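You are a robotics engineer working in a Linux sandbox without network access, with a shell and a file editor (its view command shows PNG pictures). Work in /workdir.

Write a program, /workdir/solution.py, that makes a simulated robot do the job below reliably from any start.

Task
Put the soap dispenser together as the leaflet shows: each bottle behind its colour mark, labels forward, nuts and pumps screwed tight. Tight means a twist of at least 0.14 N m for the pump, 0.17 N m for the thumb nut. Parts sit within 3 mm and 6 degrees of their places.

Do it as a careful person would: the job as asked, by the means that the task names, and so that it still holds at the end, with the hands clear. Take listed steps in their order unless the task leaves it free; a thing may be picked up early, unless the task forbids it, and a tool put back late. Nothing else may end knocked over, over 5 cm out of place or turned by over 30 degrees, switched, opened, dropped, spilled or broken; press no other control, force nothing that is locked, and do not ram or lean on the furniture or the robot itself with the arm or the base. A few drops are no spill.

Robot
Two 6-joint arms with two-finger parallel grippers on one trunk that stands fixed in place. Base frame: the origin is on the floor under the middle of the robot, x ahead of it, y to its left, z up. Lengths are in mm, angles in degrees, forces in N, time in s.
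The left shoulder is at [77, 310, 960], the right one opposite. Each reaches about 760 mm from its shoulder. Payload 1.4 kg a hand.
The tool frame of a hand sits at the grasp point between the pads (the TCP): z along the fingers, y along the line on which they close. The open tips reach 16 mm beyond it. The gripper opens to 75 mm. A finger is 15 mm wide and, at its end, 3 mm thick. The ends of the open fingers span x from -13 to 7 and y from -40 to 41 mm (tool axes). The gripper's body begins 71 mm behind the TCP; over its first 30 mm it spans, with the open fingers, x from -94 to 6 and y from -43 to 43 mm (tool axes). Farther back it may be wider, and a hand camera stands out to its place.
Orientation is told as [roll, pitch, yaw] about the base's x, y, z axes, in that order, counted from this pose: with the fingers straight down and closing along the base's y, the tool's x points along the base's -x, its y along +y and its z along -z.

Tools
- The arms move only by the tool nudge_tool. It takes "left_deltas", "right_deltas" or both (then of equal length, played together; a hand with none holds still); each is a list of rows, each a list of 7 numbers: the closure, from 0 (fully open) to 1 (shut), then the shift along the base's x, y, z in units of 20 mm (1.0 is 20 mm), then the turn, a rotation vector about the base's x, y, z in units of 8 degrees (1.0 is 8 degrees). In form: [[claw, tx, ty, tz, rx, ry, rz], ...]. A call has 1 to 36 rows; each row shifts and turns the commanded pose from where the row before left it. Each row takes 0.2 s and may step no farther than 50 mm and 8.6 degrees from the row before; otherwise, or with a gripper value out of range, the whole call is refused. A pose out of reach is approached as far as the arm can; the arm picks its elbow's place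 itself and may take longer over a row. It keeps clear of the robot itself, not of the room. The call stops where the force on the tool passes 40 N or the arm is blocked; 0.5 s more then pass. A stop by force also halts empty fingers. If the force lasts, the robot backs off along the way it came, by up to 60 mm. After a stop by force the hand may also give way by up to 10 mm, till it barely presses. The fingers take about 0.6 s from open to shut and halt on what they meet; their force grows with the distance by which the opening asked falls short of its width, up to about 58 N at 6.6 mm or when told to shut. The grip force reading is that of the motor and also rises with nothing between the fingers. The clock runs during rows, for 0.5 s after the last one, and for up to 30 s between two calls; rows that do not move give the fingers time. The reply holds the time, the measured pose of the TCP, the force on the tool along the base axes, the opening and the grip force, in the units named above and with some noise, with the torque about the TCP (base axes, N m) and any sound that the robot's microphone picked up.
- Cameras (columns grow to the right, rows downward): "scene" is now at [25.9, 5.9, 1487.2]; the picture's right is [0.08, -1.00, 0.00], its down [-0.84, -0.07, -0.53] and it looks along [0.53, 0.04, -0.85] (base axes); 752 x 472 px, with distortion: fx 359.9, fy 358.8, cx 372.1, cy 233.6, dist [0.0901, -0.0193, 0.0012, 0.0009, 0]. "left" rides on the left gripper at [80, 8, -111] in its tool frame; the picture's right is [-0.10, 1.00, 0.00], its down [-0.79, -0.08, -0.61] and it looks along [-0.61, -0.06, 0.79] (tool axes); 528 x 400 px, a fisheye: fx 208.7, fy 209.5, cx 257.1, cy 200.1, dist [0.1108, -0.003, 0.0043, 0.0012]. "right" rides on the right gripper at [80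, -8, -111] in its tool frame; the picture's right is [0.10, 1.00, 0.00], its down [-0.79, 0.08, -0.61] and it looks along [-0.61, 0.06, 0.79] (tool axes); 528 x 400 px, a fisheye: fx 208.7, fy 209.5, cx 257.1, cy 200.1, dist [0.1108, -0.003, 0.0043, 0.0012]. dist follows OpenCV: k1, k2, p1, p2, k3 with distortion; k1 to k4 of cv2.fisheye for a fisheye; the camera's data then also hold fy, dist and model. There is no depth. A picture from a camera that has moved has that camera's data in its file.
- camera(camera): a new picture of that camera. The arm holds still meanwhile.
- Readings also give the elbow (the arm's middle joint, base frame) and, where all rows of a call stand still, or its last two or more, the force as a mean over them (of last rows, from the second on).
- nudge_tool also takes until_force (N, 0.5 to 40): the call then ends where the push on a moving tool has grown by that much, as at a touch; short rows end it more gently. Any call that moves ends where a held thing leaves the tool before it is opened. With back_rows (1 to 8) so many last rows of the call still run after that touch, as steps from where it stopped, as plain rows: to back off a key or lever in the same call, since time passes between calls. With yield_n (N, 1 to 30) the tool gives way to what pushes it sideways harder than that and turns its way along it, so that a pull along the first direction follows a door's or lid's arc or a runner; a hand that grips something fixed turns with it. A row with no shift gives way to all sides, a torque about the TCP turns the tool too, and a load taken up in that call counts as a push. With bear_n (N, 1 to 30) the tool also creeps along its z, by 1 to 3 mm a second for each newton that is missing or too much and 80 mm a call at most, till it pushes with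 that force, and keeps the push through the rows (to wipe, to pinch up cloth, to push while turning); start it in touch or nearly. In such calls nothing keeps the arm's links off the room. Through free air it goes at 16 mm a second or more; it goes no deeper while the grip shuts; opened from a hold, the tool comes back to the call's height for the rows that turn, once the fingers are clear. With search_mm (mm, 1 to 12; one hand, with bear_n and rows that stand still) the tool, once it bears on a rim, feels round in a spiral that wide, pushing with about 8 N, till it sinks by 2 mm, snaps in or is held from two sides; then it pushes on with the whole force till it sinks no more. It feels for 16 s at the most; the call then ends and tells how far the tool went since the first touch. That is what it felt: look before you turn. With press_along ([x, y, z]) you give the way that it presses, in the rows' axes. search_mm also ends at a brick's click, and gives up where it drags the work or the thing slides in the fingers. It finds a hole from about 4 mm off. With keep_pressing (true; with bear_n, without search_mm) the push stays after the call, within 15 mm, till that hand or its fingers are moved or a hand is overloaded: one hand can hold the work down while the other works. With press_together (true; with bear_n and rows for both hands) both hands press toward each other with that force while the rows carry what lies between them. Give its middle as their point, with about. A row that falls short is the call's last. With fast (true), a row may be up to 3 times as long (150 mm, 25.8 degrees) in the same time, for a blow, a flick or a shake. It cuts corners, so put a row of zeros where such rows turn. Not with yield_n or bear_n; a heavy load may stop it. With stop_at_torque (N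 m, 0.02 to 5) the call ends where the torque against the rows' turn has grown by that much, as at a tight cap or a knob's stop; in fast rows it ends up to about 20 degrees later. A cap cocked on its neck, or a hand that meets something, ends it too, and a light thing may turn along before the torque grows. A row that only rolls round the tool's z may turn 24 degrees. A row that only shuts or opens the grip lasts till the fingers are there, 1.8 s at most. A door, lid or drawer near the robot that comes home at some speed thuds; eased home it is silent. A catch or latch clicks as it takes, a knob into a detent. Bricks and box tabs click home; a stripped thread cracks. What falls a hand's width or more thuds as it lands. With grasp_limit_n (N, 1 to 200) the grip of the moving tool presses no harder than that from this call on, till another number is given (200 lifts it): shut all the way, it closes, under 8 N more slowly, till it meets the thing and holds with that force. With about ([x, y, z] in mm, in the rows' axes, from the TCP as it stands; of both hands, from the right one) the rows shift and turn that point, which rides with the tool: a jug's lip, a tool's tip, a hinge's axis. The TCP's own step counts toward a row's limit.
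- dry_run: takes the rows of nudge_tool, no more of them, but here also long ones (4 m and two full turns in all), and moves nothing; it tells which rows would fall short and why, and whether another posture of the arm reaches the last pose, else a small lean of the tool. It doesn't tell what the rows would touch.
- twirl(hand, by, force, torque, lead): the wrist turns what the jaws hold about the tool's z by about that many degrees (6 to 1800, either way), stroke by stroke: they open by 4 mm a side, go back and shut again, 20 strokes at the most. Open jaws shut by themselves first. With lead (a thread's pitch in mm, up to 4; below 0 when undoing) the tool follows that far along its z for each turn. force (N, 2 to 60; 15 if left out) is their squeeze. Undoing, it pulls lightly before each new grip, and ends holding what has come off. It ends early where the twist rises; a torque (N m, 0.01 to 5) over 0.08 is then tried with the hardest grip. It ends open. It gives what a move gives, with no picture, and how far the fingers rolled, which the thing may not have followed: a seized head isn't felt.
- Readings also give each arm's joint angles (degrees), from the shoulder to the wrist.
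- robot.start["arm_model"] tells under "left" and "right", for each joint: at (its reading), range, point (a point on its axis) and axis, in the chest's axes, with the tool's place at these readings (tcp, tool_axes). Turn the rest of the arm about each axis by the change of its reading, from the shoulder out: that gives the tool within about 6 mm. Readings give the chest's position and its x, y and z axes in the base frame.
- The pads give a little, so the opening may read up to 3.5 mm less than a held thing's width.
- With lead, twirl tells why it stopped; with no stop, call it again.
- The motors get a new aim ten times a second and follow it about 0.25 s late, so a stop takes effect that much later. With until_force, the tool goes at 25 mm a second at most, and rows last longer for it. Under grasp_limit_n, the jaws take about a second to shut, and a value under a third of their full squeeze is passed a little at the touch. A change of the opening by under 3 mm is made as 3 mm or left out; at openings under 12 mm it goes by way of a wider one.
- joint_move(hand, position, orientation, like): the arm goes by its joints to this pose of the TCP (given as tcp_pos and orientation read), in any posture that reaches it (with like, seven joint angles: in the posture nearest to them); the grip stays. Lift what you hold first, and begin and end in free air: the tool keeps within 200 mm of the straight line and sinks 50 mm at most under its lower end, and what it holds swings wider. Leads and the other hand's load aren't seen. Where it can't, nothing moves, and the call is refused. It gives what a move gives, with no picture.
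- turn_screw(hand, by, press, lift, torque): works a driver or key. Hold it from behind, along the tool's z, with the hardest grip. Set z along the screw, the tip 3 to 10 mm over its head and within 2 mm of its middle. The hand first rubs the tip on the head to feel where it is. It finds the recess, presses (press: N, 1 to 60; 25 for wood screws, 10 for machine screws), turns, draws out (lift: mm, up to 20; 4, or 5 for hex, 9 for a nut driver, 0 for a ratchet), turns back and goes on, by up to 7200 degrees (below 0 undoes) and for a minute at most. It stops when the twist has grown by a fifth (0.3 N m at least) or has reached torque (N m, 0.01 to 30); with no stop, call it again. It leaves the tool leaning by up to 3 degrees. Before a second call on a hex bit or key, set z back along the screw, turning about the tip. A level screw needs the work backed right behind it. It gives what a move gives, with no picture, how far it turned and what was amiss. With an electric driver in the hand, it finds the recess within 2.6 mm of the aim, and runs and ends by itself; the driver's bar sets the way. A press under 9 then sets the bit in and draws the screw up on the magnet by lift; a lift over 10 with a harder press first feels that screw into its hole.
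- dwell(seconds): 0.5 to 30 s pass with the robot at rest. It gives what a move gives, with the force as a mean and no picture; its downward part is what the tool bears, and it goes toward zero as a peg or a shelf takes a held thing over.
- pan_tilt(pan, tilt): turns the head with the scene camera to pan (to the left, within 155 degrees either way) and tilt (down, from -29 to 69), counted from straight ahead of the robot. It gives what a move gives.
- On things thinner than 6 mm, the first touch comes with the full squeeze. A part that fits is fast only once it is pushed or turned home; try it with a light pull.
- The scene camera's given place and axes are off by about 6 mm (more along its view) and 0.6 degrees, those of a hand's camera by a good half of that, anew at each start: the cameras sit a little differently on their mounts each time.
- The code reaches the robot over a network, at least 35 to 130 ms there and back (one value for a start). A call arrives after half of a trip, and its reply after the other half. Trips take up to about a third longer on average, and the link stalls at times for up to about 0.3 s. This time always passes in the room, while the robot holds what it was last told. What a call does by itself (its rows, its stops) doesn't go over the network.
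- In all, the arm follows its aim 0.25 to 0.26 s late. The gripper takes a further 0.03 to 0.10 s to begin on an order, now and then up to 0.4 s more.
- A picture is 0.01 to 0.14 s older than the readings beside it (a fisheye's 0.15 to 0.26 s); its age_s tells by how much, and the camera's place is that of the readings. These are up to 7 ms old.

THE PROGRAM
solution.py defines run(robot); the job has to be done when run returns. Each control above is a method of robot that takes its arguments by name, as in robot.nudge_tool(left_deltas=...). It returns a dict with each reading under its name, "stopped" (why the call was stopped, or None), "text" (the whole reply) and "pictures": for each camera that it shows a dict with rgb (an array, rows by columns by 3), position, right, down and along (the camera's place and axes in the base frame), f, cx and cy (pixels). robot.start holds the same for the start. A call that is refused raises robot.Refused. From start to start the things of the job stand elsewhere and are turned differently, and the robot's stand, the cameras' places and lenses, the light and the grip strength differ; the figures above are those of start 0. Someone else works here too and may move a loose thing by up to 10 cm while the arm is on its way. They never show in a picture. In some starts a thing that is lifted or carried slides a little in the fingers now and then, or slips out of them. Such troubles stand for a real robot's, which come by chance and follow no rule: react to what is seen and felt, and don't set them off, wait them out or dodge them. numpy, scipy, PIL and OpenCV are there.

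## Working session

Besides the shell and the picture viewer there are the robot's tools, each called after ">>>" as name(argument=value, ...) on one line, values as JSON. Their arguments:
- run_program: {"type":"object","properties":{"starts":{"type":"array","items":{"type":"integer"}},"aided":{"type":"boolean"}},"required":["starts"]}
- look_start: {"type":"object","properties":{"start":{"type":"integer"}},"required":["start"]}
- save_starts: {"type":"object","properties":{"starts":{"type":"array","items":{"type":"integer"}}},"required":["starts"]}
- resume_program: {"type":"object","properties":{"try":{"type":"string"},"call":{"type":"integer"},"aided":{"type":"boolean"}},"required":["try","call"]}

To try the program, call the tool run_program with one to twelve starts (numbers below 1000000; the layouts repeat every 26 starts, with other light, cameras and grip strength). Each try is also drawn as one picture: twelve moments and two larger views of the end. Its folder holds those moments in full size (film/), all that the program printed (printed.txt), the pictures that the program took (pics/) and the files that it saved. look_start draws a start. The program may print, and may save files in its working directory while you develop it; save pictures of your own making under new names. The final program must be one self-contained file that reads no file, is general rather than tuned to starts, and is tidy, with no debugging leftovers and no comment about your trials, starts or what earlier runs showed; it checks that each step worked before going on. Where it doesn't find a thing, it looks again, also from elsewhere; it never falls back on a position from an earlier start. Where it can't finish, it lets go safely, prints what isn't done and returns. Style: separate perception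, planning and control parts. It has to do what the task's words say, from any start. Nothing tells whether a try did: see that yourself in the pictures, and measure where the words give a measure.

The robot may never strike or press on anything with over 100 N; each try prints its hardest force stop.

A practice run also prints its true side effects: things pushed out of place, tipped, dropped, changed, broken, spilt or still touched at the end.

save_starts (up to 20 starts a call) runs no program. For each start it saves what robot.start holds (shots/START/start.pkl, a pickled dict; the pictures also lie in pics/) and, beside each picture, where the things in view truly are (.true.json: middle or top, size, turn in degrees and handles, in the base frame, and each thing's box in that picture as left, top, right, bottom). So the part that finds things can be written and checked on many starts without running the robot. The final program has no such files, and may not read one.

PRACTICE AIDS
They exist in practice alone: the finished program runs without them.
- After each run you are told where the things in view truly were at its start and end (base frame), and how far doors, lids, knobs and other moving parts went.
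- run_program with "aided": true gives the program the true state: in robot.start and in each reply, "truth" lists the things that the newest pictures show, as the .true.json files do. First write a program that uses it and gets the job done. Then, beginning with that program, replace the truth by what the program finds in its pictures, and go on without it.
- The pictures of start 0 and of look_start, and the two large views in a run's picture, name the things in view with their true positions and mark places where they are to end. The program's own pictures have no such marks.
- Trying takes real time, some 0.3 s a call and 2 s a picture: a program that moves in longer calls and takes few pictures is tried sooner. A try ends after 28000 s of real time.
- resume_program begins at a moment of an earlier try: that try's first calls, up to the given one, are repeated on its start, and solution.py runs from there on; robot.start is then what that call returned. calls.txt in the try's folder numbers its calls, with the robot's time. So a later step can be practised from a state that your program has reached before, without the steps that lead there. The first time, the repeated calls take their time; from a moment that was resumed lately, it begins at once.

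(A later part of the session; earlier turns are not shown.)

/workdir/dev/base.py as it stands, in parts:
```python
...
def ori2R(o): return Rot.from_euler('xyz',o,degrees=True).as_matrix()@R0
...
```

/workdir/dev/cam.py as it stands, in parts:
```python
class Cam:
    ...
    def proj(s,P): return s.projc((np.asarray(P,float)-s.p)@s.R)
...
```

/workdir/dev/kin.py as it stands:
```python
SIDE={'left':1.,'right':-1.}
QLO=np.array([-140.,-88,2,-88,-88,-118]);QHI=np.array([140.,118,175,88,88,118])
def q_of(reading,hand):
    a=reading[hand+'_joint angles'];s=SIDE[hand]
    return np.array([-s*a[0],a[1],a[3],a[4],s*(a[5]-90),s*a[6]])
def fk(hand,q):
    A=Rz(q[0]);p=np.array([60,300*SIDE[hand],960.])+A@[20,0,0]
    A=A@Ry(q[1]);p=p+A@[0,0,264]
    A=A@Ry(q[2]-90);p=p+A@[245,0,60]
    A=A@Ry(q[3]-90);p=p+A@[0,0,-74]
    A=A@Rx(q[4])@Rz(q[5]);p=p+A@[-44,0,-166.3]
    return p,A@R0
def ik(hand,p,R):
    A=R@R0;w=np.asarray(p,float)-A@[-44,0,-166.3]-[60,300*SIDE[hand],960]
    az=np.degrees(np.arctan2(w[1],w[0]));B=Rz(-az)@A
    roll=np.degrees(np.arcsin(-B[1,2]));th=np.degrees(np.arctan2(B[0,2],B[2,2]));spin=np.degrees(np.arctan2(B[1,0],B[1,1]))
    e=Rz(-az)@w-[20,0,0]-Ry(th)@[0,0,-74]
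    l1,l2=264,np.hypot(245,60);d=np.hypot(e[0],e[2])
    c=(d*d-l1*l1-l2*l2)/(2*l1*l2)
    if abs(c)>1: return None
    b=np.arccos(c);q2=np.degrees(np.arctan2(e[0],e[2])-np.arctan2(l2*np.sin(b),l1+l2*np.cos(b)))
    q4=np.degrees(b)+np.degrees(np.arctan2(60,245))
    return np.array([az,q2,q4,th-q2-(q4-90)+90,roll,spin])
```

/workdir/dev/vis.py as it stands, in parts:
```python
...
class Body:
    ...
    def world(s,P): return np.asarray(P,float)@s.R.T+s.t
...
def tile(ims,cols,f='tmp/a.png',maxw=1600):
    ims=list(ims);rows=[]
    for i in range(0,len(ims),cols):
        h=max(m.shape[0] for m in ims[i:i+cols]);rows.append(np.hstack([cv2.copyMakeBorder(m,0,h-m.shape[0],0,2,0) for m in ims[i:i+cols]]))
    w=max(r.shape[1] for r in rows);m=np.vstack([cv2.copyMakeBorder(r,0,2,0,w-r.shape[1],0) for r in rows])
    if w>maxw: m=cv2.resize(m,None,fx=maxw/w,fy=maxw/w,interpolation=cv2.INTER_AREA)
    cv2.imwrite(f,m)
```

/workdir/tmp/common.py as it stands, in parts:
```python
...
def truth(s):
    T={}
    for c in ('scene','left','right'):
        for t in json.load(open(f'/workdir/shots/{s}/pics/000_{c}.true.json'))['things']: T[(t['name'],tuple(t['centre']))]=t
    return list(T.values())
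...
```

>>> run_program(starts=[13], aided=true)

```text
start 13: the program ran to its end; ended at 32 s after 16 calls; force stops 0; side effects: none; picture: runs/010_start13/film.png
truly, at the start (base frame, mm): dispenser holder middle [343.0, 135.0, 798.0], turned -28.0 degrees; shampoo refill bottle middle [484.0, 363.0, 806.0], turned -144.0 degrees; conditioner refill bottle middle [449.0, 453.0, 806.0], turned -89.0 degrees; body wash refill bottle middle [391.0, 342.0, 806.0], turned -89.0 degrees; lock plate middle [364.0, -80.0, 763.0], turned 2.0 degrees; drip pan middle [320.0, 417.0, 757.0], turned -85.0 degrees; pump middle [509.0, -70.0, 813.0], turned -88.0 degrees; pump middle [511.0, -140.0, 813.0], turned -88.0 degrees; pump middle [514.0, -210.0, 813.0], turned -88.0 degrees; thumb nut middle [336.0, -174.0, 756.0], turned 60.0 degrees; thumb nut middle [383.0, -189.0, 756.0], turned -88.0 degrees; pump board middle [402.0, -143.0, 780.0], turned -88.0 degrees; bottle board middle [390.0, 397.0, 744.0], turned -89.0 degrees
truly, at the end (base frame, mm): dispenser holder middle [424.0, 135.0, 798.0], turned 17.0 degrees; shampoo refill bottle middle [484.0, 363.0, 806.0], turned -144.0 degrees; conditioner refill bottle middle [449.0, 453.0, 806.0], turned -89.0 degrees; body wash refill bottle middle [391.0, 342.0, 806.0], turned -89.0 degrees; lock plate middle [364.0, -80.0, 763.0], turned 2.0 degrees; drip pan middle [320.0, 417.0, 757.0], turned -85.0 degrees; pump middle [509.0, -70.0, 813.0], turned -88.0 degrees; pump middle [511.0, -140.0, 813.0], turned -88.0 degrees; pump middle [514.0, -210.0, 813.0], turned -88.0 degrees; thumb nut middle [336.0, -174.0, 756.0], turned 60.0 degrees; thumb nut middle [383.0, -189.0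, 756.0], turned -88.0 degrees; pump board middle [402.0, -143.0, 780.0], turned -88.0 degrees; leaflet middle [732.0, 30.0, 873.0], turned -78.0 degrees; bottle board middle [390.0, 397.0, 744.0], turned -89.0 degrees
 left t 2.0 cmd [340.7 130.6 980. ] [  0.   0. -28.] read [338.0, 131.2, 979.7] [-0.4, -0.2, -27.2] F [-3.7, 3.1, -1.4] T [-0.05, 0.03, 0.05] w 38.1 0.1 q [30.6, 21.4, 0.0, 79.0, 79.3, 89.6, 3.4] stop None
 left t 5.6 cmd [340.7 130.6 800. ] [  0.   0. -28.] read [343.2, 128.8, 807.0] [-0.4, -0.8, -27.4] F [0.2, -0.9, 1.8] T [0.0, 0.04, 0.01] w 38.1 0.2 q [30.5, 31.8, 0.0, 104.6, 42.7, 89.6, 3.1] stop None
 left t 8.3 cmd [340.7 130.6 765. ] [  0.   0. -28.] read [343.1, 127.3, 778.0] [-0.4, -0.7, -27.6] F [-0.6, -1.0, 8.0] T [0.03, -0.17, 0.01] w 38.1 0.1 q [30.8, 35.7, 0.0, 106.2, 37.4, 89.6, 3.2] stop None
 left t 10.5 cmd [340.7 130.6 765. ] [  0.   0. -28.] read [342.4, 129.8, 776.9] [-0.3, -0.3, -28.4] F [-2.9, 3.6, 9.3] T [-1.1, -0.89, -0.14] w 4.6 59.9 q [30.6, 35.8, 0.0, 106.3, 37.5, 89.7, 2.2] stop None
 left t 12.7 cmd [340.7 130.6 785. ] [  0.   0. -28.] read [341.7, 130.3, 778.1] [-0.3, -0.1, -28.4] F [-0.2, 2.2, -3.1] T [-0.92, -0.6, -0.09] w 4.6 60.2 q [30.6, 35.7, 0.0, 106.3, 37.9, 89.7, 2.2] stop None
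 left t 14.7 cmd [340.7 130.6 805. ] [  0.   0. -28.] read [340.7, 130.0, 779.7] [-0.7, 0.0, -28.1] F [0.9, 0.3, -10.9] T [-0.64, -0.36, 0.02] w 4.3 59.9 q [30.5, 35.4, 0.0, 106.3, 38.3, 89.3, 2.5] stop None
 left t 16.7 cmd [340.7 130.6 825. ] [  0.   0. -28.] read [333.7, 133.4, 784.8] [-0.7, 2.1, -27.8] F [-0.2, 0.3, -18.0] T [-0.21, 0.01, -0.01] w 4.3 60.0 q [30.5, 35.1, 0.0, 105.9, 41.0, 89.2, 2.7] stop None
 left t 18.7 cmd [340.7 130.6 845. ] [  0.   0. -28.] read [332.8, 134.0, 803.1] [-0.7, 2.7, -27.8] F [1.1, 0.1, -19.0] T [-0.21, -0.02, -0.01] w 4.3 60.4 q [30.5, 33.2, 0.0, 104.2, 45.3, 89.2, 2.7] stop None
 left t 23.4 cmd [430.7 130.6 845. ] [ 0.  0. 17.] read [424.5, 133.5, 812.6] [1.3, 0.9, 16.3] F [-7.0, 1.7, -15.8] T [-0.21, -0.09, -0.06] w 4.3 59.9 q [20.9, 45.1, 0.0, 80.5, 55.9, 90.5, 37.3] stop None
 left t 27.6 cmd [430.7 130.6 770. ] [ 0.  0. 17.] read [427.9, 132.3, 778.5] [0.0, 0.9, 16.8] F [-2.4, 2.3, 2.0] T [-0.63, -0.56, 0.05] w 4.3 59.9 q [20.5, 48.5, 0.0, 82.8, 49.4, 89.5, 37.3] stop None
 left t 30.0 cmd [430.7 130.6 770. ] [ 0.  0. 17.] read [427.8, 132.8, 778.8] [0.0, 1.0, 16.9] F [0.0, 0.2, -0.9] T [-0.03, -0.01, -0.01] w 30.2 0.1 q [20.4, 48.5, 0.0, 82.8, 49.5, 89.4, 37.3] stop None
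 left t 32.2 cmd [430.7 130.6 970. ] [ 0.  0. 17.] read [430.1, 130.6, 962.5] [0.0, 0.8, 16.6] F [-2.0, 0.0, -1.7] T [-0.02, -0.07, -0.09] w 30.2 0.1 q [20.7, 41.6, 0.0, 52.0, 87.1, 89.5, 37.3] stop None
```

```bash
cd /workdir && python3 - <<'E'
exec(open('tmp/common.py').read())
for s in range(0,26,2):
    d=pickle.load(open(f'shots/{s}/start.pkl','rb'));o=[]
    for h in SIDE:
        p,R=fk(h,q_of(d,h));o.append(np.r_[p-d[h+'_tcp_pos']])
    c=d['pictures']['scene']
    print(s,d['chest position'],np.array(d['chest axes'])[0],*o,d['head pan, tilt'],c['position'],round(c['f']),q_of(d,'left'),q_of(d,'right'))
print([k for k in d],d['pictures']['scene'].keys())
print(d['arm_model']['left'])
E
```

```text
0 [-0.1, -0.0, 960.0] [ 1. -0.  0.] [ 0.12  0.07 -0.24] [ 0.3  -0.    0.13] [4.7, 57.8] [  25.9    5.9 1487.2] 360 [ 29.5   6.2  98.9  75.6   0.3 -29.1] [-36.9   5.  100.2  75.1  -0.6  36.3]
2 [-0.1, -0.1, 960.1] [ 1. -0.  0.] [ 0.04  0.25 -0.12] [-0.32  0.05 -0.09] [10.4, 58.7] [  24.    12.8 1486.1] 332 [ 36.1   5.2 100.   74.8   0.  -35.7] [ 31.5  16.1  86.1  77.5   0.7 -31. ]
4 [0.0, -0.1, 960.0] [ 1. -0.  0.] [-0.19  0.04  0.2 ] [ 0.15  0.12 -0.19] [12.5, 62.4] [  19.    14.5 1481.6] 291 [-38.5   5.6  86.5  87.1  -0.7  38. ] [-35.6   5.3  99.   75.5  -0.3  35.1]
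6 [0.3, -0.1, 959.9] [1. 0. 0.] [ 0.17  0.15 -0.3 ] [-0.19  0.11  0.07] [14.4, 63.0] [  17.7   16.4 1480.9] 383 [-28.1  10.4  93.2  76.2  -0.7  27.7] [-30.1   5.3  99.5  75.1  -0.1  29.7]
8 [-0.0, 0.0, 960.0] [ 1. -0.  0.] [-0.15 -0.25  0.18] [ 0.13  0.14 -0.16] [10.3, 51.4] [  32.1   14.1 1495.8] 358 [-28.4  11.1  83.3  85.1  -0.6  27.7] [-34.7   5.1 100.   75.6  -0.5  34.1]
10 [-0.1, 0.0, 959.9] [ 1. -0.  0.] [ 0.12 -0.1   0.07] [ 0.02 -0.02  0.08] [21.0, 68.0] [   9.2   21.1 1475.5] 276 [ 36.2   5.9  87.1  86.4   0.3 -35.7] [-30.3   5.9  99.1  75.8  -0.7  29.7]
12 [-0.1, 0.2, 960.1] [ 1. -0.  0.] [0.04 0.17 0.19] [-0.3   0.09 -0.15] [12.0, 62.5] [  19.1   13.8 1481.5] 388 [ 34.5   5.3  99.8  75.2   0.5 -34. ] [ 27.5   9.5  94.3  76.    0.5 -27.1]
14 [0.0, 0.0, 960.0] [ 1. -0.  0.] [-0.12  0.09 -0.11] [0.02 0.36 0.19] [9.9, 59.2] [  23.6   12.1 1485.4] 333 [ 35.9   5.1 100.   74.8   0.2 -35.4] [ 29.7  12.8  90.2  76.5   0.6 -29. ]
16 [-0.1, -0.1, 960.0] [ 1. -0.  0.] [-0.    0.17  0.19] [ 0.27 -0.15  0.21] [25.5, 55.4] [  21.7   32.3 1490.2] 334 [ 37.8   4.6 100.   75.3   0.2 -37.2] [-28.4   5.6  99.6  75.2  -0.6  27.9]
18 [-0.1, 0.1, 960.0] [ 1. -0.  0.] [-0.28 -0.19 -0.26] [0.45 0.05 0.08] [13.3, 57.0] [  25.2   16.8 1488.2] 378 [ 33.4   5.6  94.1  80.7   0.4 -33.1] [-32.7   5.6  89.3  85.   -0.6  32.3]
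20 [0.0, -0.1, 960.2] [ 1. -0.  0.] [ 0.    0.02 -0.4 ] [-0.21  0.1  -0.19] [4.9, 64.1] [  18.1    5.5 1479.7] 358 [ 35.5   5.5  93.2  81.6   0.6 -35. ] [-31.    5.9  98.9  75.7  -0.6  30.5]
22 [0.0, -0.1, 959.9] [ 1. -0.  0.] [-0.14 -0.1  -0.08] [-0.18 -0.1  -0.14] [1.0, 68.6] [  12.2    1.  1474.9] 373 [ 30.9   5.  100.1  75.2   0.3 -30.4] [-35.3   5.3  98.8  75.5  -0.5  34.7]
24 [-0.1, 0.1, 959.9] [ 1. -0.  0.] [ 0.07 -0.22  0.38] [ 0.22 -0.09  0.09] [10.3, 50.2] [  33.2   14.4 1497.4] 283 [ 26.8   5.9  93.7  81.    0.7 -26.3] [-39.4   4.5 100.4  75.3  -0.2  38.7]
['stopped', 'text', 'time_s', 'left_tcp_pos', 'left_orientation', 'left_force', 'left_wrist_torque', 'left_gripper_width', 'left_grasp_force', 'left_joint angles', 'left_elbow', 'right_tcp_pos', 'right_orientation', 'right_force', 'right_wrist_torque', 'right_gripper_width', 'right_grasp_force', 'right_joint angles', 'right_elbow', 'chest position', 'chest axes', 'head pan, tilt', 'pictures', 'arm_model'] dict_keys(['position', 'right', 'down', 'along', 'f', 'cx', 'cy', 'fy', 'dist', 'model', 'age_s', 'rgb'])
{'at': [-26.83, 5.93, 0.0, 93.73, 81.02, 90.75, -26.32], 'range': [[-148.0, 173.0], [-88.0, 118.0], [0.0, 0.0], [2.0, 175.0], [-88.0, 88.0], [2.0, 178.0], [-118.0, 118.0]], 'point': [[60.0, 300.0, -40.9], [77.9, 309.0, 0.0], [77.9, 309.0, 0.0], [102.2, 321.3, 262.6], [326.7, 434.9, 280.6], [361.2, 452.3, 206.2], [325.3, 434.7, 171.3]], 'axis': [[0.0, 0.0, -1.0], [-0.4513, 0.8924, 0.0], [0.0, 0.0, 0.0], [-0.4513, 0.8924, 0.0], [-0.4513, 0.8924, 0.0], [0.8923, 0.4513, -0.0118], [0.0165, -0.0063, 0.9998]], 'slides': [False, False, False, False, False, False, False], 'tcp': [279.2, 435.1, 41.1], 'tool_axes': [[-0.9998, -0.0088, 0.0164], [-0.0087, 0.9999, 0.0065], [-0.0165, 0.0063, -0.9998]]}
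```

```bash
cd /workdir && python3 - <<'E'
exec(open('tmp/common.py').read())
ims=[]
for s in (1,4,6,8,9,11,15,21,24):
    d=pickle.load(open(f'shots/{s}/start.pkl','rb'));ims.append(cv2.resize(d['pictures']['scene']['rgb'][:,:,::-1],None,fx=.7,fy=.7,interpolation=cv2.INTER_AREA))
tile(ims,3)
E
```

```text
(no output)
```

View /workdir/tmp/a.png

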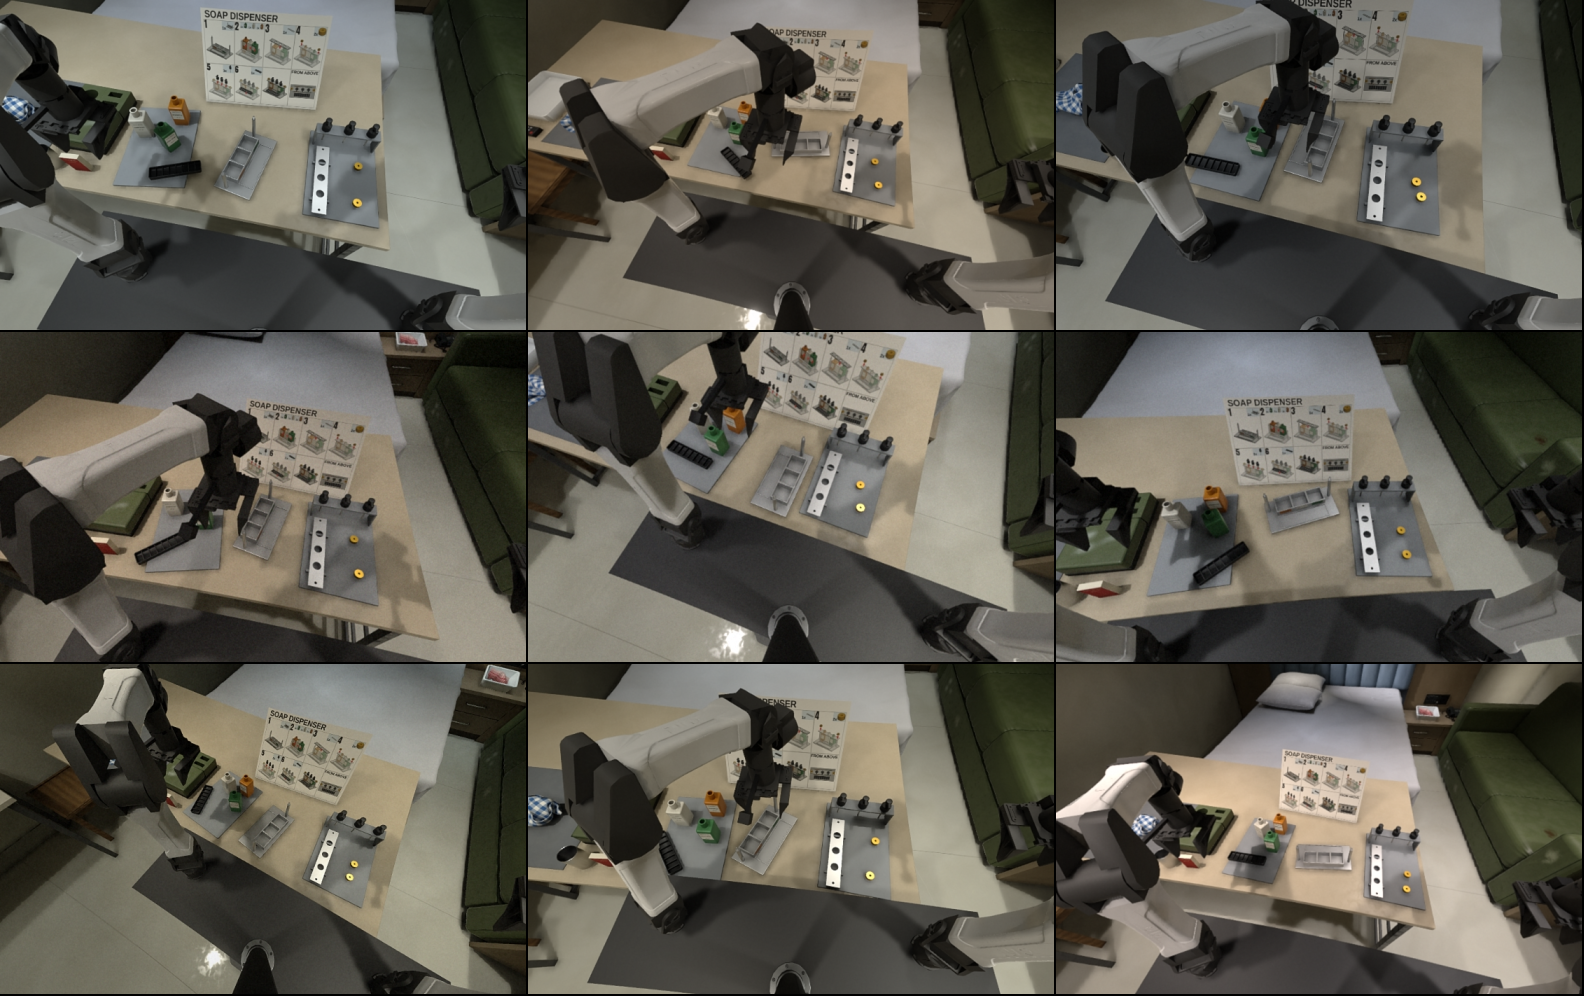

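```bash
cd /workdir && python3 - <<'E'
exec(open('tmp/common.py').read())
for s in (3,18):
  L=pickle.load(open(f'runs/006_start{s}/log.pkl','rb'))
  for h in SIDE:
    o=[]
    for e in L:
        if e.get('cam')==h:
            c=Cam(e['pic']);d=e['read'];tR=ori2R(d[h+'_orientation']);p=np.array(d[h+'_tcp_pos']);q=q_of(d,h);p2,R2=fk(h,q)
            o.append(np.r_[tR.T@(c.p-p),Rot.from_matrix(tR.T@c.R).as_rotvec(degrees=True),p2-p])
    o=np.array(o);print(s,h,o.mean(0),o.std(0))
print(e['pic']['position'],e['pic']['right'],d['left_tcp_pos'],d['left_orientation'],d['left_joint angles'])
E
```

```text
3 left [  80.66    8.2  -110.84  -28.45  -31.35   91.73    0.04    0.01    0.13] [0.39 0.33 0.16 0.04 0.04 0.03 0.21 0.21 0.23]
3 right [  80.55   -7.65 -111.04  -30.56  -27.7    81.06   -0.05    0.01   -0.07] [0.26 0.23 0.23 0.04 0.06 0.05 0.28 0.18 0.32]
18 left [  80.24    8.33 -110.56  -28.44  -31.36   91.74    0.02    0.04    0.02] [0.49 0.36 0.18 0.04 0.04 0.04 0.24 0.19 0.29]
18 right [  80.     -7.74 -111.24  -30.56  -27.72   81.07    0.13   -0.03    0.15] [0.34 0.39 0.19 0.04 0.04 0.05 0.27 0.2  0.33]
[  25.2   16.8 1488.2] [ 0.23 -0.97  0.  ] [258.2, 465.4, 974.0] [0.1, 0.7, 5.4] [-34.8, 5.6, 0.0, 100.2, 74.7, 90.5, -29.4]
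```

```bash
cd /workdir && python3 - <<'E'
exec(open('tmp/common.py').read());exec(open('tmp/shapes0.py').read())
keys=pickle.load(open('tmp/poses4_2.2.pkl','rb'));Ls={};c=[]
for run,s,i,p,R in keys:
    if run not in Ls: Ls[run]=pickle.load(open(f'runs/{run}/log.pkl','rb'))
    e=Ls[run][i];v=Cam(e['pic']);v.p,v.R=p,R
    t=[t for t in truth(s) if t['name']=='drip pan'][0];P=np.array(t['centre'],float);uv=v.proj(P)
    if 60<uv[0]<470 and 20<uv[1]<170: c.append((np.linalg.norm(P-p),uv,e['pic']['rgb']))
c.sort(key=lambda x:x[0]);ims=[]
for d,uv,rgb in c[:6]:
    m=cv2.getRectSubPix(rgb[:,:,::-1].copy(),(200,150),tuple(uv));m=(255*np.clip(m/160.,0,1)**.6).astype(np.uint8);ims.append(cv2.resize(m,None,fx=2.6,fy=2.6,interpolation=cv2.INTER_CUBIC));print(d)
tile(ims,3)
E
```

```text
246.5207568056939
252.99052075314282
269.8317202334215
270.0136910472812
270.2674458808072
271.3089734223779
```

View /workdir/tmp/a.png

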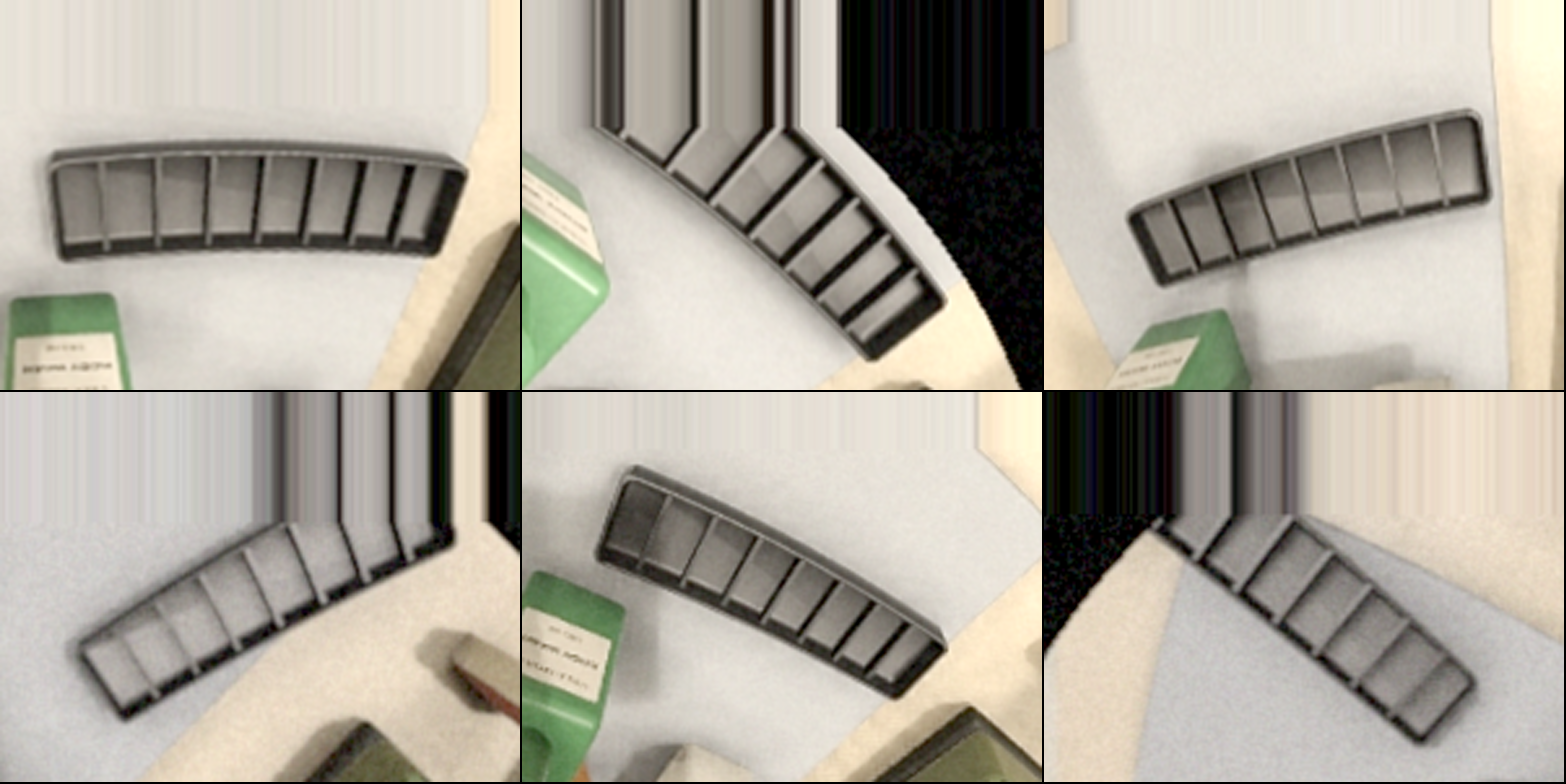

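```bash
mkdir -p /workdir/src && cd /workdir/src && cat > m1_geometry.py <<'E'
"""Put the soap dispenser together.

The file has four parts: geometry, perception, control and planning. Lengths are in mm, angles
in degrees, and a pose is a 4 x 4 matrix.

Perception matches outline models of the parts to the pictures. One Kalman filter holds the
parts' poses together with the errors of both arms and all three cameras, so every picture also
calibrates the robot. Control moves the soft arms with their joint friction allowed for. Planning
picks grasps and places within reach, goes through the leaflet's steps and checks each of them.
"""
import copy
from collections import namedtuple

import cv2
import numpy as np

# ==================================================================================================
# Geometry
# ==================================================================================================

AXES = np.eye(3)
DEGREE = np.pi / 180


def rotation(vector):
    return cv2.Rodrigues(np.asarray(vector, float) * DEGREE)[0]


def turn_vector(R):
    return cv2.Rodrigues(np.ascontiguousarray(R[:3, :3]))[0].ravel() / DEGREE


def frame(R=AXES, t=(0, 0, 0)):
    T = np.eye(4)
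    T[:3, :3], T[:3, 3] = R, t
    return T


def moved(x=0.0, y=0.0, z=0.0):
    return frame(t=(x, y, z))


def turned(x=0.0, y=0.0, z=0.0):
    return frame(rotation((x, y, z)))


def upright(x, y, z, yaw=0.0):
    return frame(rotation((0, 0, yaw)), (x, y, z))


def inverse(T):
    return frame(T[:3, :3].T, -T[:3, :3].T @ T[:3, 3])


def carry(T, points):
    return np.asarray(points, float) @ T[:3, :3].T + T[:3, 3]


def blend(A, B, share):
    """The pose that lies this share of the way from A to B."""
    R = rotation(share * turn_vector(B[:3, :3] @ A[:3, :3].T)) @ A[:3, :3]
    return frame(R, A[:3, 3] + share * (B[:3, 3] - A[:3, 3]))


def heading(T):
    return np.arctan2(T[1, 0], T[0, 0]) / DEGREE


def lean(T):
    """The angle between a pose's z axis and the vertical."""
    return np.arccos(min(1.0, abs(T[2, 2]))) / DEGREE


def wrap(angle, period=360.0):
    return (angle + period / 2) % period - period / 2


def length(v):
    return np.linalg.norm(v, axis=-1)


# The six joints are: swing, shoulder, elbow, wrist pitch, wrist roll and spin.
SIDE = {"left": 1.0, "right": -1.0}
LOWEST = np.array([-140.0, -88, 30, -88, -88, -118])
HIGHEST = np.array([140.0, 118, 172, 88, 88, 118])
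LINKS = (((0, 0, 0), 2, 0), ((20, 0, 0), 1, 0), ((0, 0, 264), 1, -90),
         ((245, 0, 60), 1, -90), ((0, 0, -74), 0, 0), ((0, 0, 0), 2, 0))
MASSES = ((1, 1.4, (0, 0, 130)), (2, 1.0, (120, 0, 50)), (3, 0.45, (0, 0, -55)), (5, 1.0, (-5, 0, -65)))
DOWN = frame(np.diag([-1.0, 1.0, -1.0]))
TOOL = moved(-44, 0, -166.3) @ DOWN


def shoulder(hand):
    return np.array([60.0, 300 * SIDE[hand], 960.0])


def link_frames(hand, joints):
    frames = [moved(*shoulder(hand))]
    for (offset, axis, zero), angle in zip(LINKS, joints):
        frames.append(frames[-1] @ frame(rotation(AXES[axis] * (angle + zero)), offset))
    return frames[1:]


def tool_at(hand, joints):
    return link_frames(hand, joints)[-1] @ TOOL


def joints_at(hand, pose):
    """The joint angles for a tool pose. Out of reach, the elbow's angle falls below its range."""
    wrist = moved(*-shoulder(hand)) @ pose @ inverse(TOOL)
    swing = np.arctan2(wrist[1, 3], wrist[0, 3]) / DEGREE
    B = turned(z=-swing) @ wrist
    pitch, roll, spin = np.array([np.arctan2(B[0, 2], B[2, 2]), np.arcsin(np.clip(-B[1, 2], -1, 1)),
                                  np.arctan2(B[1, 0], B[1, 1])]) / DEGREE
    x, _, z = B[:3, 3] - (20, 0, 0) + rotation((0, pitch, 0)) @ (0, 0, 74)
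    upper, fore = 264.0, np.hypot(245, 60)
    bend = np.arccos(np.clip((x * x + z * z - upper ** 2 - fore ** 2) / (2 * upper * fore), -1, 1))
    lift = (np.arctan2(x, z) - np.arctan2(fore * np.sin(bend), upper + fore * np.cos(bend))) / DEGREE
    elbow = (bend + np.arctan2(60, 245)) / DEGREE
    return np.array([swing, lift, elbow, pitch - lift - elbow + 180, roll, spin])


def joint_axes(frames):
    """A point on each joint's axis, and its direction."""
    return (np.array([T[:3, 3] for T in frames]),
            np.array([T[:3, link[1]] for T, link in zip(frames, LINKS)]))


def weight_torques(frames):
    """The torque (N m) that the arm's own weight puts on each joint."""
    points, axes = joint_axes(frames)
    torques = np.zeros(6)
    for link, mass, middle in MASSES:
        lever = carry(frames[link], middle) - points
        torques[:link + 1] += (mass * 9.81e-3 * (lever[:, 0] * axes[:, 1] - lever[:, 1] * axes[:, 0]))[:link + 1]
    return torques


def joint_room(joints):
    """How far the joint nearest to an end of its range is from that end."""
    return min((joints - LOWEST).min(), (HIGHEST - joints).min())


def read_pose(reply, hand):
    roll, pitch, yaw = reply[hand + "_orientation"]
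    return moved(*reply[hand + "_tcp_pos"]) @ turned(z=yaw) @ turned(y=pitch) @ turned(x=roll) @ DOWN


E
cat > m2_shapes.py <<'E'
# ==================================================================================================
# Perception: what the parts look like
# ==================================================================================================

TABLE = 740.0                               # height of the table top
BOARD = (110.0, 160.0, 9.0)                 # half sizes and thickness of the two boards
BASE = (120.0, 62.0, 10.0)                  # the same of the holder's base; its front is its -y side
ROW, PITCH, POST = 22.0, 56.0, 108.0        # y of the row of pockets, their spacing, x of the posts
POCKET, WALL_TOP = 25.3, 39.2               # half width and height of a pocket
POST_TOP, STUD_TOP = 103.0, 116.5
PAN_Y = -34.5                               # middle of the rim that takes the drip pan
BOTTLE_HALF, SHOULDER, NECK, BOTTLE_TOP = 23.8, 89.8, 10.8, 114.4
PLATE = (118.9, 21.0, 4.0)
NUT, NUT_TOP = 12.2, 15.2
PAN = (79.7, 19.6, 17.0)
COLLAR, COLLAR_TOP, PUMP_TOP, TUBE = 14.8, 20.7, 44.6, 60.0   # counted from the collar's lower rim
RAILS, RACK_TOP = 21.0, 81.0                # heights over the table at which plate and pumps wait

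FINGER_LINES = (((7.6, 1.35, 15.8), (8.0, 6.6, -14.5), (8.05, 23.5, -55.2), (7.3, 24.2, -61.6),
                 (-42.8, 1.3, -27.0), (-6.35, -0.7, 13.3)),
                ((7.5, 2.2, 15.3), (8.15, 7.1, -14.5), (7.5, 22.8, -50.9), (4.5, 25.0, -66.5),
                 (-43.7, 1.7, -28.0), (-3.7, -0.5, 15.1)))


class Shape:
    """A part as sample points on its edges, and as solids that hide what lies behind them.

    An edge sample has a tangent, the normals of its two faces (zero for an edge that shows from
    every side), a rounding radius, a weight, and a weight for when it shows as a mere crease.
    """

    def __init__(self, spacing):
        self.spacing = spacing
        self.boxes, self.cylinders = [], []
        self.rows = np.zeros((0, 15))

    def _add(self, points, *columns):
        one = np.ones((len(points), 1))
        self.rows = np.vstack([self.rows, np.hstack([points] + [one * c for c in columns])])

    def _shares(self, span, least=1):
        count = max(least, round(span / self.spacing))
        return (np.arange(count)[:, None] + 0.5) / count

    def line(self, a, b, weight=1.0, faces=np.zeros((2, 3)), radius=0.0, crease=1.0, trim=1.5):
        a, b, trim = np.array(a, float), np.array(b, float), trim + radius
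        tangent, span = (b - a) / length(b - a), length(b - a) - 2 * trim
        self._add(a + tangent * (trim + span * self._shares(span)), tangent, *faces, radius, weight, crease)

    def rectangle(self, x0, x1, y0, y1, z, weight=1.0, up=0, **style):
        corners = [(x0, y0, z), (x1, y0, z), (x1, y1, z), (x0, y1, z), (x0, y0, z)]
        for a, b, side in zip(corners, corners[1:], (-AXES[1], AXES[0], AXES[1], -AXES[0])):
            self.line(a, b, weight, (side * abs(up), AXES[2] * up), **style)

    def circle(self, x, y, size, z, weight=1.0, up=0, radius=0.0, crease=1.0):
        angles = 2 * np.pi * self._shares(4 * np.pi * size, 10)
        out = np.hstack([np.cos(angles), np.sin(angles), 0 * angles])
        self._add(size * out + (x, y, z), np.cross(AXES[2], out), out * abs(up), AXES[2] * up,
                  radius, weight, crease)

    def box(self, x0, x1, y0, y1, z0, z1):
        self.boxes.append(np.array([(x0, y0, z0), (x1, y1, z1)]))

    def block(self, x0, x1, y0, y1, z0, z1, foot=1.0, **style):
        self.box(x0, x1, y0, y1, z0, z1)
        self.rectangle(x0, x1, y0, y1, z1, 1.0, 1, **style)
        self.rectangle(x0, x1, y0, y1, z0, foot, -1, **style)
        if z1 - z0 > 20:
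            for x, side_x in ((x0, -AXES[0]), (x1, AXES[0])):
                for y, side_y in ((y0, -AXES[1]), (y1, AXES[1])):
                    self.line((x, y, z0), (x, y, z1), 1.0, (side_x, side_y), **style)

    def cylinder(self, x, y, size, z0, z1, weight=1.0):
        self.cylinders.append((x, y, size, z0, z1))
        points = (x, y, z0 + 1) + AXES[2] * (z1 - z0 - 2) * self._shares(2 * (z1 - z0 - 2))
        for sense in (-1, 1):
            self._add(points, sense * AXES[2], np.zeros(6), -size, weight, 1.0)

    def edges(self, eye):
        """The points, tangents and weights of the edges that show from this place."""
        points, tangents, A, B = (self.rows[:, i:i + 3] for i in (0, 3, 6, 9))
        radius, weight, crease = self.rows[:, 12:].T
        cores = points - radius[:, None] * (A + B)
        sight = eye - cores
        out = np.cross(tangents, sight)
        distance = length(out) + 1e-9
        out *= (np.where((out * (A + B)).sum(1) < 0, -1, 1) / distance)[:, None]
        inward = np.cross(out, tangents)
        inward *= np.sign((inward * sight).sum(1))[:, None]
        near = np.minimum(abs(radius) / distance, 0.9)[:, None]
        out = out * np.sqrt(1 - near ** 2) + near * inward
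        a, b = (A * sight).sum(1) > 0, (B * sight).sum(1) > 0
        seen = cores + abs(radius)[:, None] * np.where((a & b)[:, None], (A + B) * 0.707, out)
        weight = weight * np.where(A.any(1), np.where(a & b, crease, a | b), distance > 1.3 * abs(radius))
        keep = (weight > 0) & ~self.hides(eye, np.where((radius < 0)[:, None], seen, points))
        return seen[keep], tangents[keep], weight[keep]

    def hides(self, eye, points, grow=-0.15):
        """Which of the sight lines from the eye to these points pass through the part."""
        rays = points - eye
        rays = np.where(abs(rays) < 1e-9, 1e-9, rays)
        hidden = np.zeros(len(points), bool)
        for low, high in self.boxes:
            a, b = (low - grow - eye) / rays, (high + grow - eye) / rays
            enter, leave = np.minimum(a, b).max(1), np.maximum(a, b).min(1)
            hidden |= (enter < leave) & (leave > 0) & (enter < 1)
        flat = (rays[:, :2] ** 2).sum(1)
        for x, y, size, z0, z1 in self.cylinders:
            off = eye[:2] - (x, y)
            along = rays[:, :2] @ off
            root = np.sqrt(np.maximum(along ** 2 - flat * (off @ off - (size + grow) ** 2), 0))
            a, b = (z0 - grow - eye[2]) / rays[:, 2], (z1 + grow - eye[2]) / rays[:, 2]
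            enter = np.maximum((-along - root) / flat, np.minimum(a, b))
            leave = np.minimum((root - along) / flat, np.maximum(a, b))
            hidden |= (enter < leave) & (leave > 0) & (enter < 1)
        return hidden

    def gap(self, points):
        """How far these points lie outside the part (negative: inside)."""
        gaps = [np.full(len(points), np.inf)]
        beyond = [np.maximum(low - points, points - high) for low, high in self.boxes]
        beyond += [np.c_[length(points[:, :2] - (x, y)) - size, np.maximum(z0 - points[:, 2], points[:, 2] - z1)]
                   for x, y, size, z0, z1 in self.cylinders]
        gaps += [length(np.maximum(d, 0)) + np.minimum(d.max(1), 0) for d in beyond]
        return np.min(gaps, 0)


def holder_shape():
    shape, floor, x, y = Shape(4), 10.7, 84.65, 28.7
    shape.block(-118.55, 118.55, -60.4, 60.4, 0, floor, foot=0.5, crease=0.7)
    shape.rectangle(-x, x, ROW - y, ROW + y, WALL_TOP, 0.5)
    shape.rectangle(-83.1, 83.1, -56.1, -12.85, 13, 0.3)
    for middle in (-PITCH, 0, PITCH):
        shape.rectangle(middle - POCKET, middle + POCKET, ROW - POCKET, ROW + POCKET, WALL_TOP)
    for side in (-1, 1):
        shape.box(-x, x, *sorted((ROW + side * POCKET, ROW + side * y)), floor, WALL_TOP)
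        for wall in ((POCKET, PITCH - POCKET), (PITCH + POCKET, x)):
            shape.box(*sorted(side * np.array(wall)), ROW - y, ROW + y, floor, WALL_TOP)
        for corner in (ROW - y, ROW + y):
            shape.line((side * x, corner, floor), (side * x, corner, WALL_TOP), 0.5)
        for size, z0, z1 in ((5.9, floor, POST_TOP), (2.65, POST_TOP, STUD_TOP)):
            shape.cylinder(side * POST, ROW, size, z0, z1, 0.5)
            shape.circle(side * POST, ROW, size, z1)
        shape.circle(side * POST, ROW, 5.9, floor)
    return shape


def bottle_shape():
    """The label is on the -y side."""
    shape, half = Shape(3), BOTTLE_HALF
    shape.block(-half, half, -half, half, 0.55, SHOULDER, radius=4.2, crease=0.25)
    shape.cylinder(0, 0, NECK, SHOULDER, BOTTLE_TOP)
    shape.circle(0, 0, NECK, BOTTLE_TOP, 0.7, 1, crease=0.6)
    shape.circle(0, 0, 7.8, BOTTLE_TOP)
    shape.circle(0, 0, NECK, SHOULDER, 0.4)
    return shape


def plate_shape():
    shape, (x, y, z) = Shape(3), PLATE
    shape.box(-x, x, -y, y, 0, z)
    shape.rectangle(-x, x, -y, y, z)
    for middle, size in ((-POST, 3.5), (-PITCH, 12.3), (0, 12.3), (PITCH, 12.3), (POST, 3.5)):
        shape.circle(middle, 0, size, z)
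    return shape


def nut_shape():
    shape = Shape(2.5)
    shape.cylinder(0, 0, NUT, 3.9, NUT_TOP)
    shape.circle(0, 0, NUT, NUT_TOP)
    shape.circle(0, 0, NUT, 3.9, 0.5)
    shape.circle(0, 0, 3.0, NUT_TOP)
    return shape


def pan_shape():
    shape, (x, y, z) = Shape(3), PAN
    shape.block(-x, x, -y, y, 2.2, z, crease=0.2, trim=5)
    return shape


def pump_shape():
    """The nozzle points along -y."""
    shape = Shape(2.5)
    shape.cylinder(0, 0, 2.4, -TUBE, 0, 0.5)
    shape.cylinder(0, 0, COLLAR, 0, COLLAR_TOP)
    shape.circle(0, 0, COLLAR, 0, 1.0, -1)
    shape.circle(0, 0, COLLAR, COLLAR_TOP, 1.0, 1, radius=1.0, crease=0.3)
    shape.cylinder(0, 0, 5.0, COLLAR_TOP, 34.7)
    shape.cylinder(0, 0, 9.8, 34.7, PUMP_TOP)
    shape.circle(0, 0, 9.8, 34.7, 1.0, -1, radius=1.0, crease=0.3)
    shape.circle(0, 0, 9.8, PUMP_TOP, 1.0, 1, radius=1.0, crease=0.5)
    shape.block(-3.05, 3.05, -25.5, -8.8, 37, 44, radius=0.8, crease=0.3)
    return shape


def board_shape(rack=False):
    shape, (x, y, z) = Shape(8), BOARD
    shape.block(-x, x, -y, y, 0, z, foot=0.5, radius=2.5, crease=0.5)
    if rack:
        shape.block(-99.8, 99.8, 94.5, 134.5, 75.8, RACK_TOP, foot=0.5)
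        shape.box(-99.8, -95, 94.5, 134.5, z, 75.8)
        shape.box(95, 99.8, 94.5, 134.5, z, 75.8)
    return shape


def finger_corners(hand, opening):
    """Both fingers' outlines as the hand's camera sees them, in the tool frame."""
    return [(np.array(corners) + (0, opening / 2, 0)) * (1, side * SIDE[hand], 1)
            for corners, side in zip(FINGER_LINES, (-1, 1))]


def finger_shape(hand, opening):
    shape = Shape(2.5)
    for corners in finger_corners(hand, opening):
        for i in (0, 1, 2, 4) if opening > 25 else (0, 1, 2):
            shape.line(corners[i], corners[i + 1], trim=1.0)
    return shape


E
cat > m3_vision.py <<'E'
# ==================================================================================================
# Perception: pictures
# ==================================================================================================

GAMMA = 2.2
CLEAR_EDGE = 0.035        # the contrast at which an edge counts by half
Outline = namedtuple("Outline", "points pixels normals weights share")


def picture_pose(picture):
    u, _, v = np.linalg.svd(np.array([picture["right"], picture["down"], picture["along"]], float).T)
    return frame(u @ v, picture["position"])


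class View:
    """One picture with its lens, its edges and the pose that its camera is believed to have."""

    def __init__(self, picture, camera):
        self.camera, self.pose = camera, picture_pose(picture)
        self.focal = np.array([picture["f"], picture["fy"]])
        self.centre = np.array([picture["cx"], picture["cy"]])
        self.lens, self.fisheye = [float(k) for k in picture["dist"]], picture["model"] == "fisheye"
        self.light = cv2.GaussianBlur((picture["rgb"].astype(np.float32) / 255) ** GAMMA, (0, 0), 0.6)
        self.valid = np.zeros(self.light.shape[:2], np.uint8)
        self.valid[3:-3, 3:-3] = 1
        if self.fisheye:
            rows, columns = np.indices(self.valid.shape)
            self.valid[np.hypot(columns - self.centre[0], rows - self.centre[1]) > 1.25 * self.focal[0]] = 0
        self.free = self.valid.copy()
        red, green, blue = cv2.split(self.light)
        grey = (red + green + blue) / 3
        self.middle = np.median(grey[self.valid > 0])
        self.gain = 1 / GAMMA / self.middle / (cv2.GaussianBlur(grey, (0, 0), 1) / self.middle + 0.08) ** 0.77
        channels = np.dstack([grey, 1.2 * (red - blue), 1.6 * green - 0.8 * (red + blue)])
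        self.slopes = [cv2.Sobel(channels, cv2.CV_32F, *way, ksize=3) / 8 for way in ((1, 0), (0, 1))]
        self._edge_maps = {}

    def cover(self, fingers):
        """Blind the view where the gripper is; the fingers' corners are given in the base frame."""
        hand = np.zeros_like(self.free)
        for corners in fingers:
            corners = np.insert(corners, 4, 1.6 * corners[4] - 0.6 * corners[5], 0)
            shares = np.linspace(0, 1, 4)[None, :, None]
            rim = corners[:, None] * (1 - shares) + np.roll(corners, -1, 0)[:, None] * shares
            cv2.fillPoly(hand, [np.rint(self.project(rim.reshape(-1, 3))).astype(np.int32)], 1)
        hand[int(min(self.project(corners[3])[1] for corners in fingers)) - 2:] = 1
        self.free = self.valid & (1 - cv2.dilate(hand, np.ones((7, 7), np.uint8)))

    def through_lens(self, points):
        """Pixels of points in the camera's own frame."""
        x, y, z = points[..., 0], points[..., 1], points[..., 2]
        k = self.lens
        if self.fisheye:
            off = np.sqrt(x * x + y * y) + 1e-9
            angle = np.arctan2(off, z)
            s = angle * angle
            scale = angle * (1 + s * (k[0] + s * (k[1] + s * (k[2] + s * k[3])))) / off
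            x, y = x * scale, y * scale
        else:
            x, y = x / np.maximum(z, 1e-3), y / np.maximum(z, 1e-3)
            s = np.minimum(x * x + y * y, 4)
            scale = 1 + s * (k[0] + s * (k[1] + s * k[4]))
            x, y = (x * scale + 2 * k[2] * x * y + k[3] * (s + 2 * x * x),
                    y * scale + 2 * k[3] * x * y + k[2] * (s + 2 * y * y))
        return np.stack([x, y], -1) * self.focal + self.centre

    def project(self, points):
        return self.through_lens((points - self.pose[:3, 3]) @ self.pose[:3, :3])

    def pixel_size(self, point):
        return length(point - self.pose[:3, 3]) / self.focal[0]

    def index(self, pixels):
        rows, columns = self.valid.shape
        return (np.clip(pixels[..., 1] + 0.5, 0, rows - 1).astype(int),
                np.clip(pixels[..., 0] + 0.5, 0, columns - 1).astype(int))

    @staticmethod
    def sample(image, pixels, order=cv2.INTER_LINEAR):
        return cv2.remap(image, pixels.astype(np.float32), None, order)

    def unhidden(self, points, others):
        shown = np.ones(len(points), bool)
        for shape, pose in others:
            into = inverse(pose)
            shown &= ~shape.hides(carry(into, self.pose[:3, 3]), carry(into, points))
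        return shown

    def outline(self, shape, pose, others=(), region=None):
        """A part's visible edge samples (points in its own frame), with the share of it in sight."""
        local, tangents, weights = shape.edges(carry(inverse(pose), self.pose[:3, 3]))
        points = carry(pose, local)
        pixels = self.project(points)
        along = (self.project(points + 0.1 * tangents @ pose[:3, :3].T) - pixels) / 0.1
        stretch = length(along) + 1e-12
        keep = stretch * self.pixel_size(points) > 0.25
        weights = weights * np.minimum(1, stretch * shape.spacing / 2.5)
        whole = weights[keep].sum() + 1e-9
        keep &= (self.free if region is None else region)[self.index(pixels)] > 0
        keep &= (points - self.pose[:3, 3]) @ self.pose[:3, 2] > 0
        keep[keep] = self.unhidden(points[keep], others)
        normals = along[:, ::-1] * (-1, 1) / stretch[:, None]
        return Outline(local[keep], pixels[keep], normals[keep], weights[keep], weights[keep].sum() / whole)

    def edges_near(self, outline, reach, region):
        """For each sample, the offsets and strengths of the four best edges across it."""
        steps = np.arange(-reach - 1, reach + 1.01, 0.5)
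        normals = outline.normals[:, None]
        tangents = normals[..., ::-1] * (1, -1)
        pixels = outline.pixels[:, None] + steps[:, None] * normals
        gx, gy = (sum(self.sample(slope, pixels + aside * tangents, cv2.INTER_CUBIC) for aside in (-1, 0, 1)) / 3
                  for slope in self.slopes)
        across = length(gx * normals[..., :1] + gy * normals[..., 1:])
        along = length(gx * tangents[..., :1] + gy * tangents[..., 1:])[:, 1:-1]
        before, here, after, pixels = across[:, :-2], across[:, 1:-1], across[:, 2:], pixels[:, 1:-1]
        peak = (here > before) & (here >= after) & (region[self.index(pixels)] > 0)
        offsets = steps[1:-1] + peak * 0.25 * (before - after) / np.minimum(before - 2 * here + after, -1e-9)
        contrast = np.maximum(here - 1.2 * along, 0) * self.sample(self.gain, pixels)
        strengths = peak * contrast ** 2 / (contrast ** 2 + CLEAR_EDGE ** 2)
        best = np.argsort(-strengths, 1)[:, :4]
        return np.take_along_axis(offsets, best, 1), np.take_along_axis(strengths, best, 1)

    def edge_maps(self, spread):
        """For twelve directions, how much an edge within so many pixels stands out from the clutter."""
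        if spread not in self._edge_maps:
            maps, (gx, gy) = [], self.slopes
            disc = cv2.getStructuringElement(cv2.MORPH_ELLIPSE, (2 * spread + 1,) * 2)
            for angle in np.arange(12) * np.pi / 12:
                c, s = np.float32(np.cos(angle)), np.float32(np.sin(angle))
                contrast = np.maximum(length(gx * c + gy * s) - 2 * length(gy * c - gx * s), 0) * self.gain
                strength = contrast ** 2 / (contrast ** 2 + CLEAR_EDGE ** 2) * self.free
                strength = cv2.GaussianBlur(cv2.dilate(strength, disc), (0, 0), 0.5 + 0.4 * spread)
                maps.append((strength - 0.6 * cv2.blur(strength, (6 * spread + 9,) * 2)) * self.free)
            self._edge_maps[spread] = np.array(maps)
        return self._edge_maps[spread]

    def edge_score(self, pixels, normals, weights, spread):
        """How well each of many placings (the first index of pixels) of an outline meets edges."""
        directions = np.rint(np.arctan2(normals[:, 1], normals[:, 0]) / np.pi * 12).astype(int) % 12
        return self.edge_maps(spread)[(directions, *self.index(pixels))] @ weights / weights.sum()

    def pixel_slopes(self, points, normals):
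        """Pixels moved along each normal for a millimetre along each base axis."""
        ahead, behind = (self.project(points[:, None] + step * AXES) for step in (0.05, -0.05))
        return ((ahead - behind) * normals[:, None]).sum(2) / 0.1

    def aimed(self, points, normals, weights, span):
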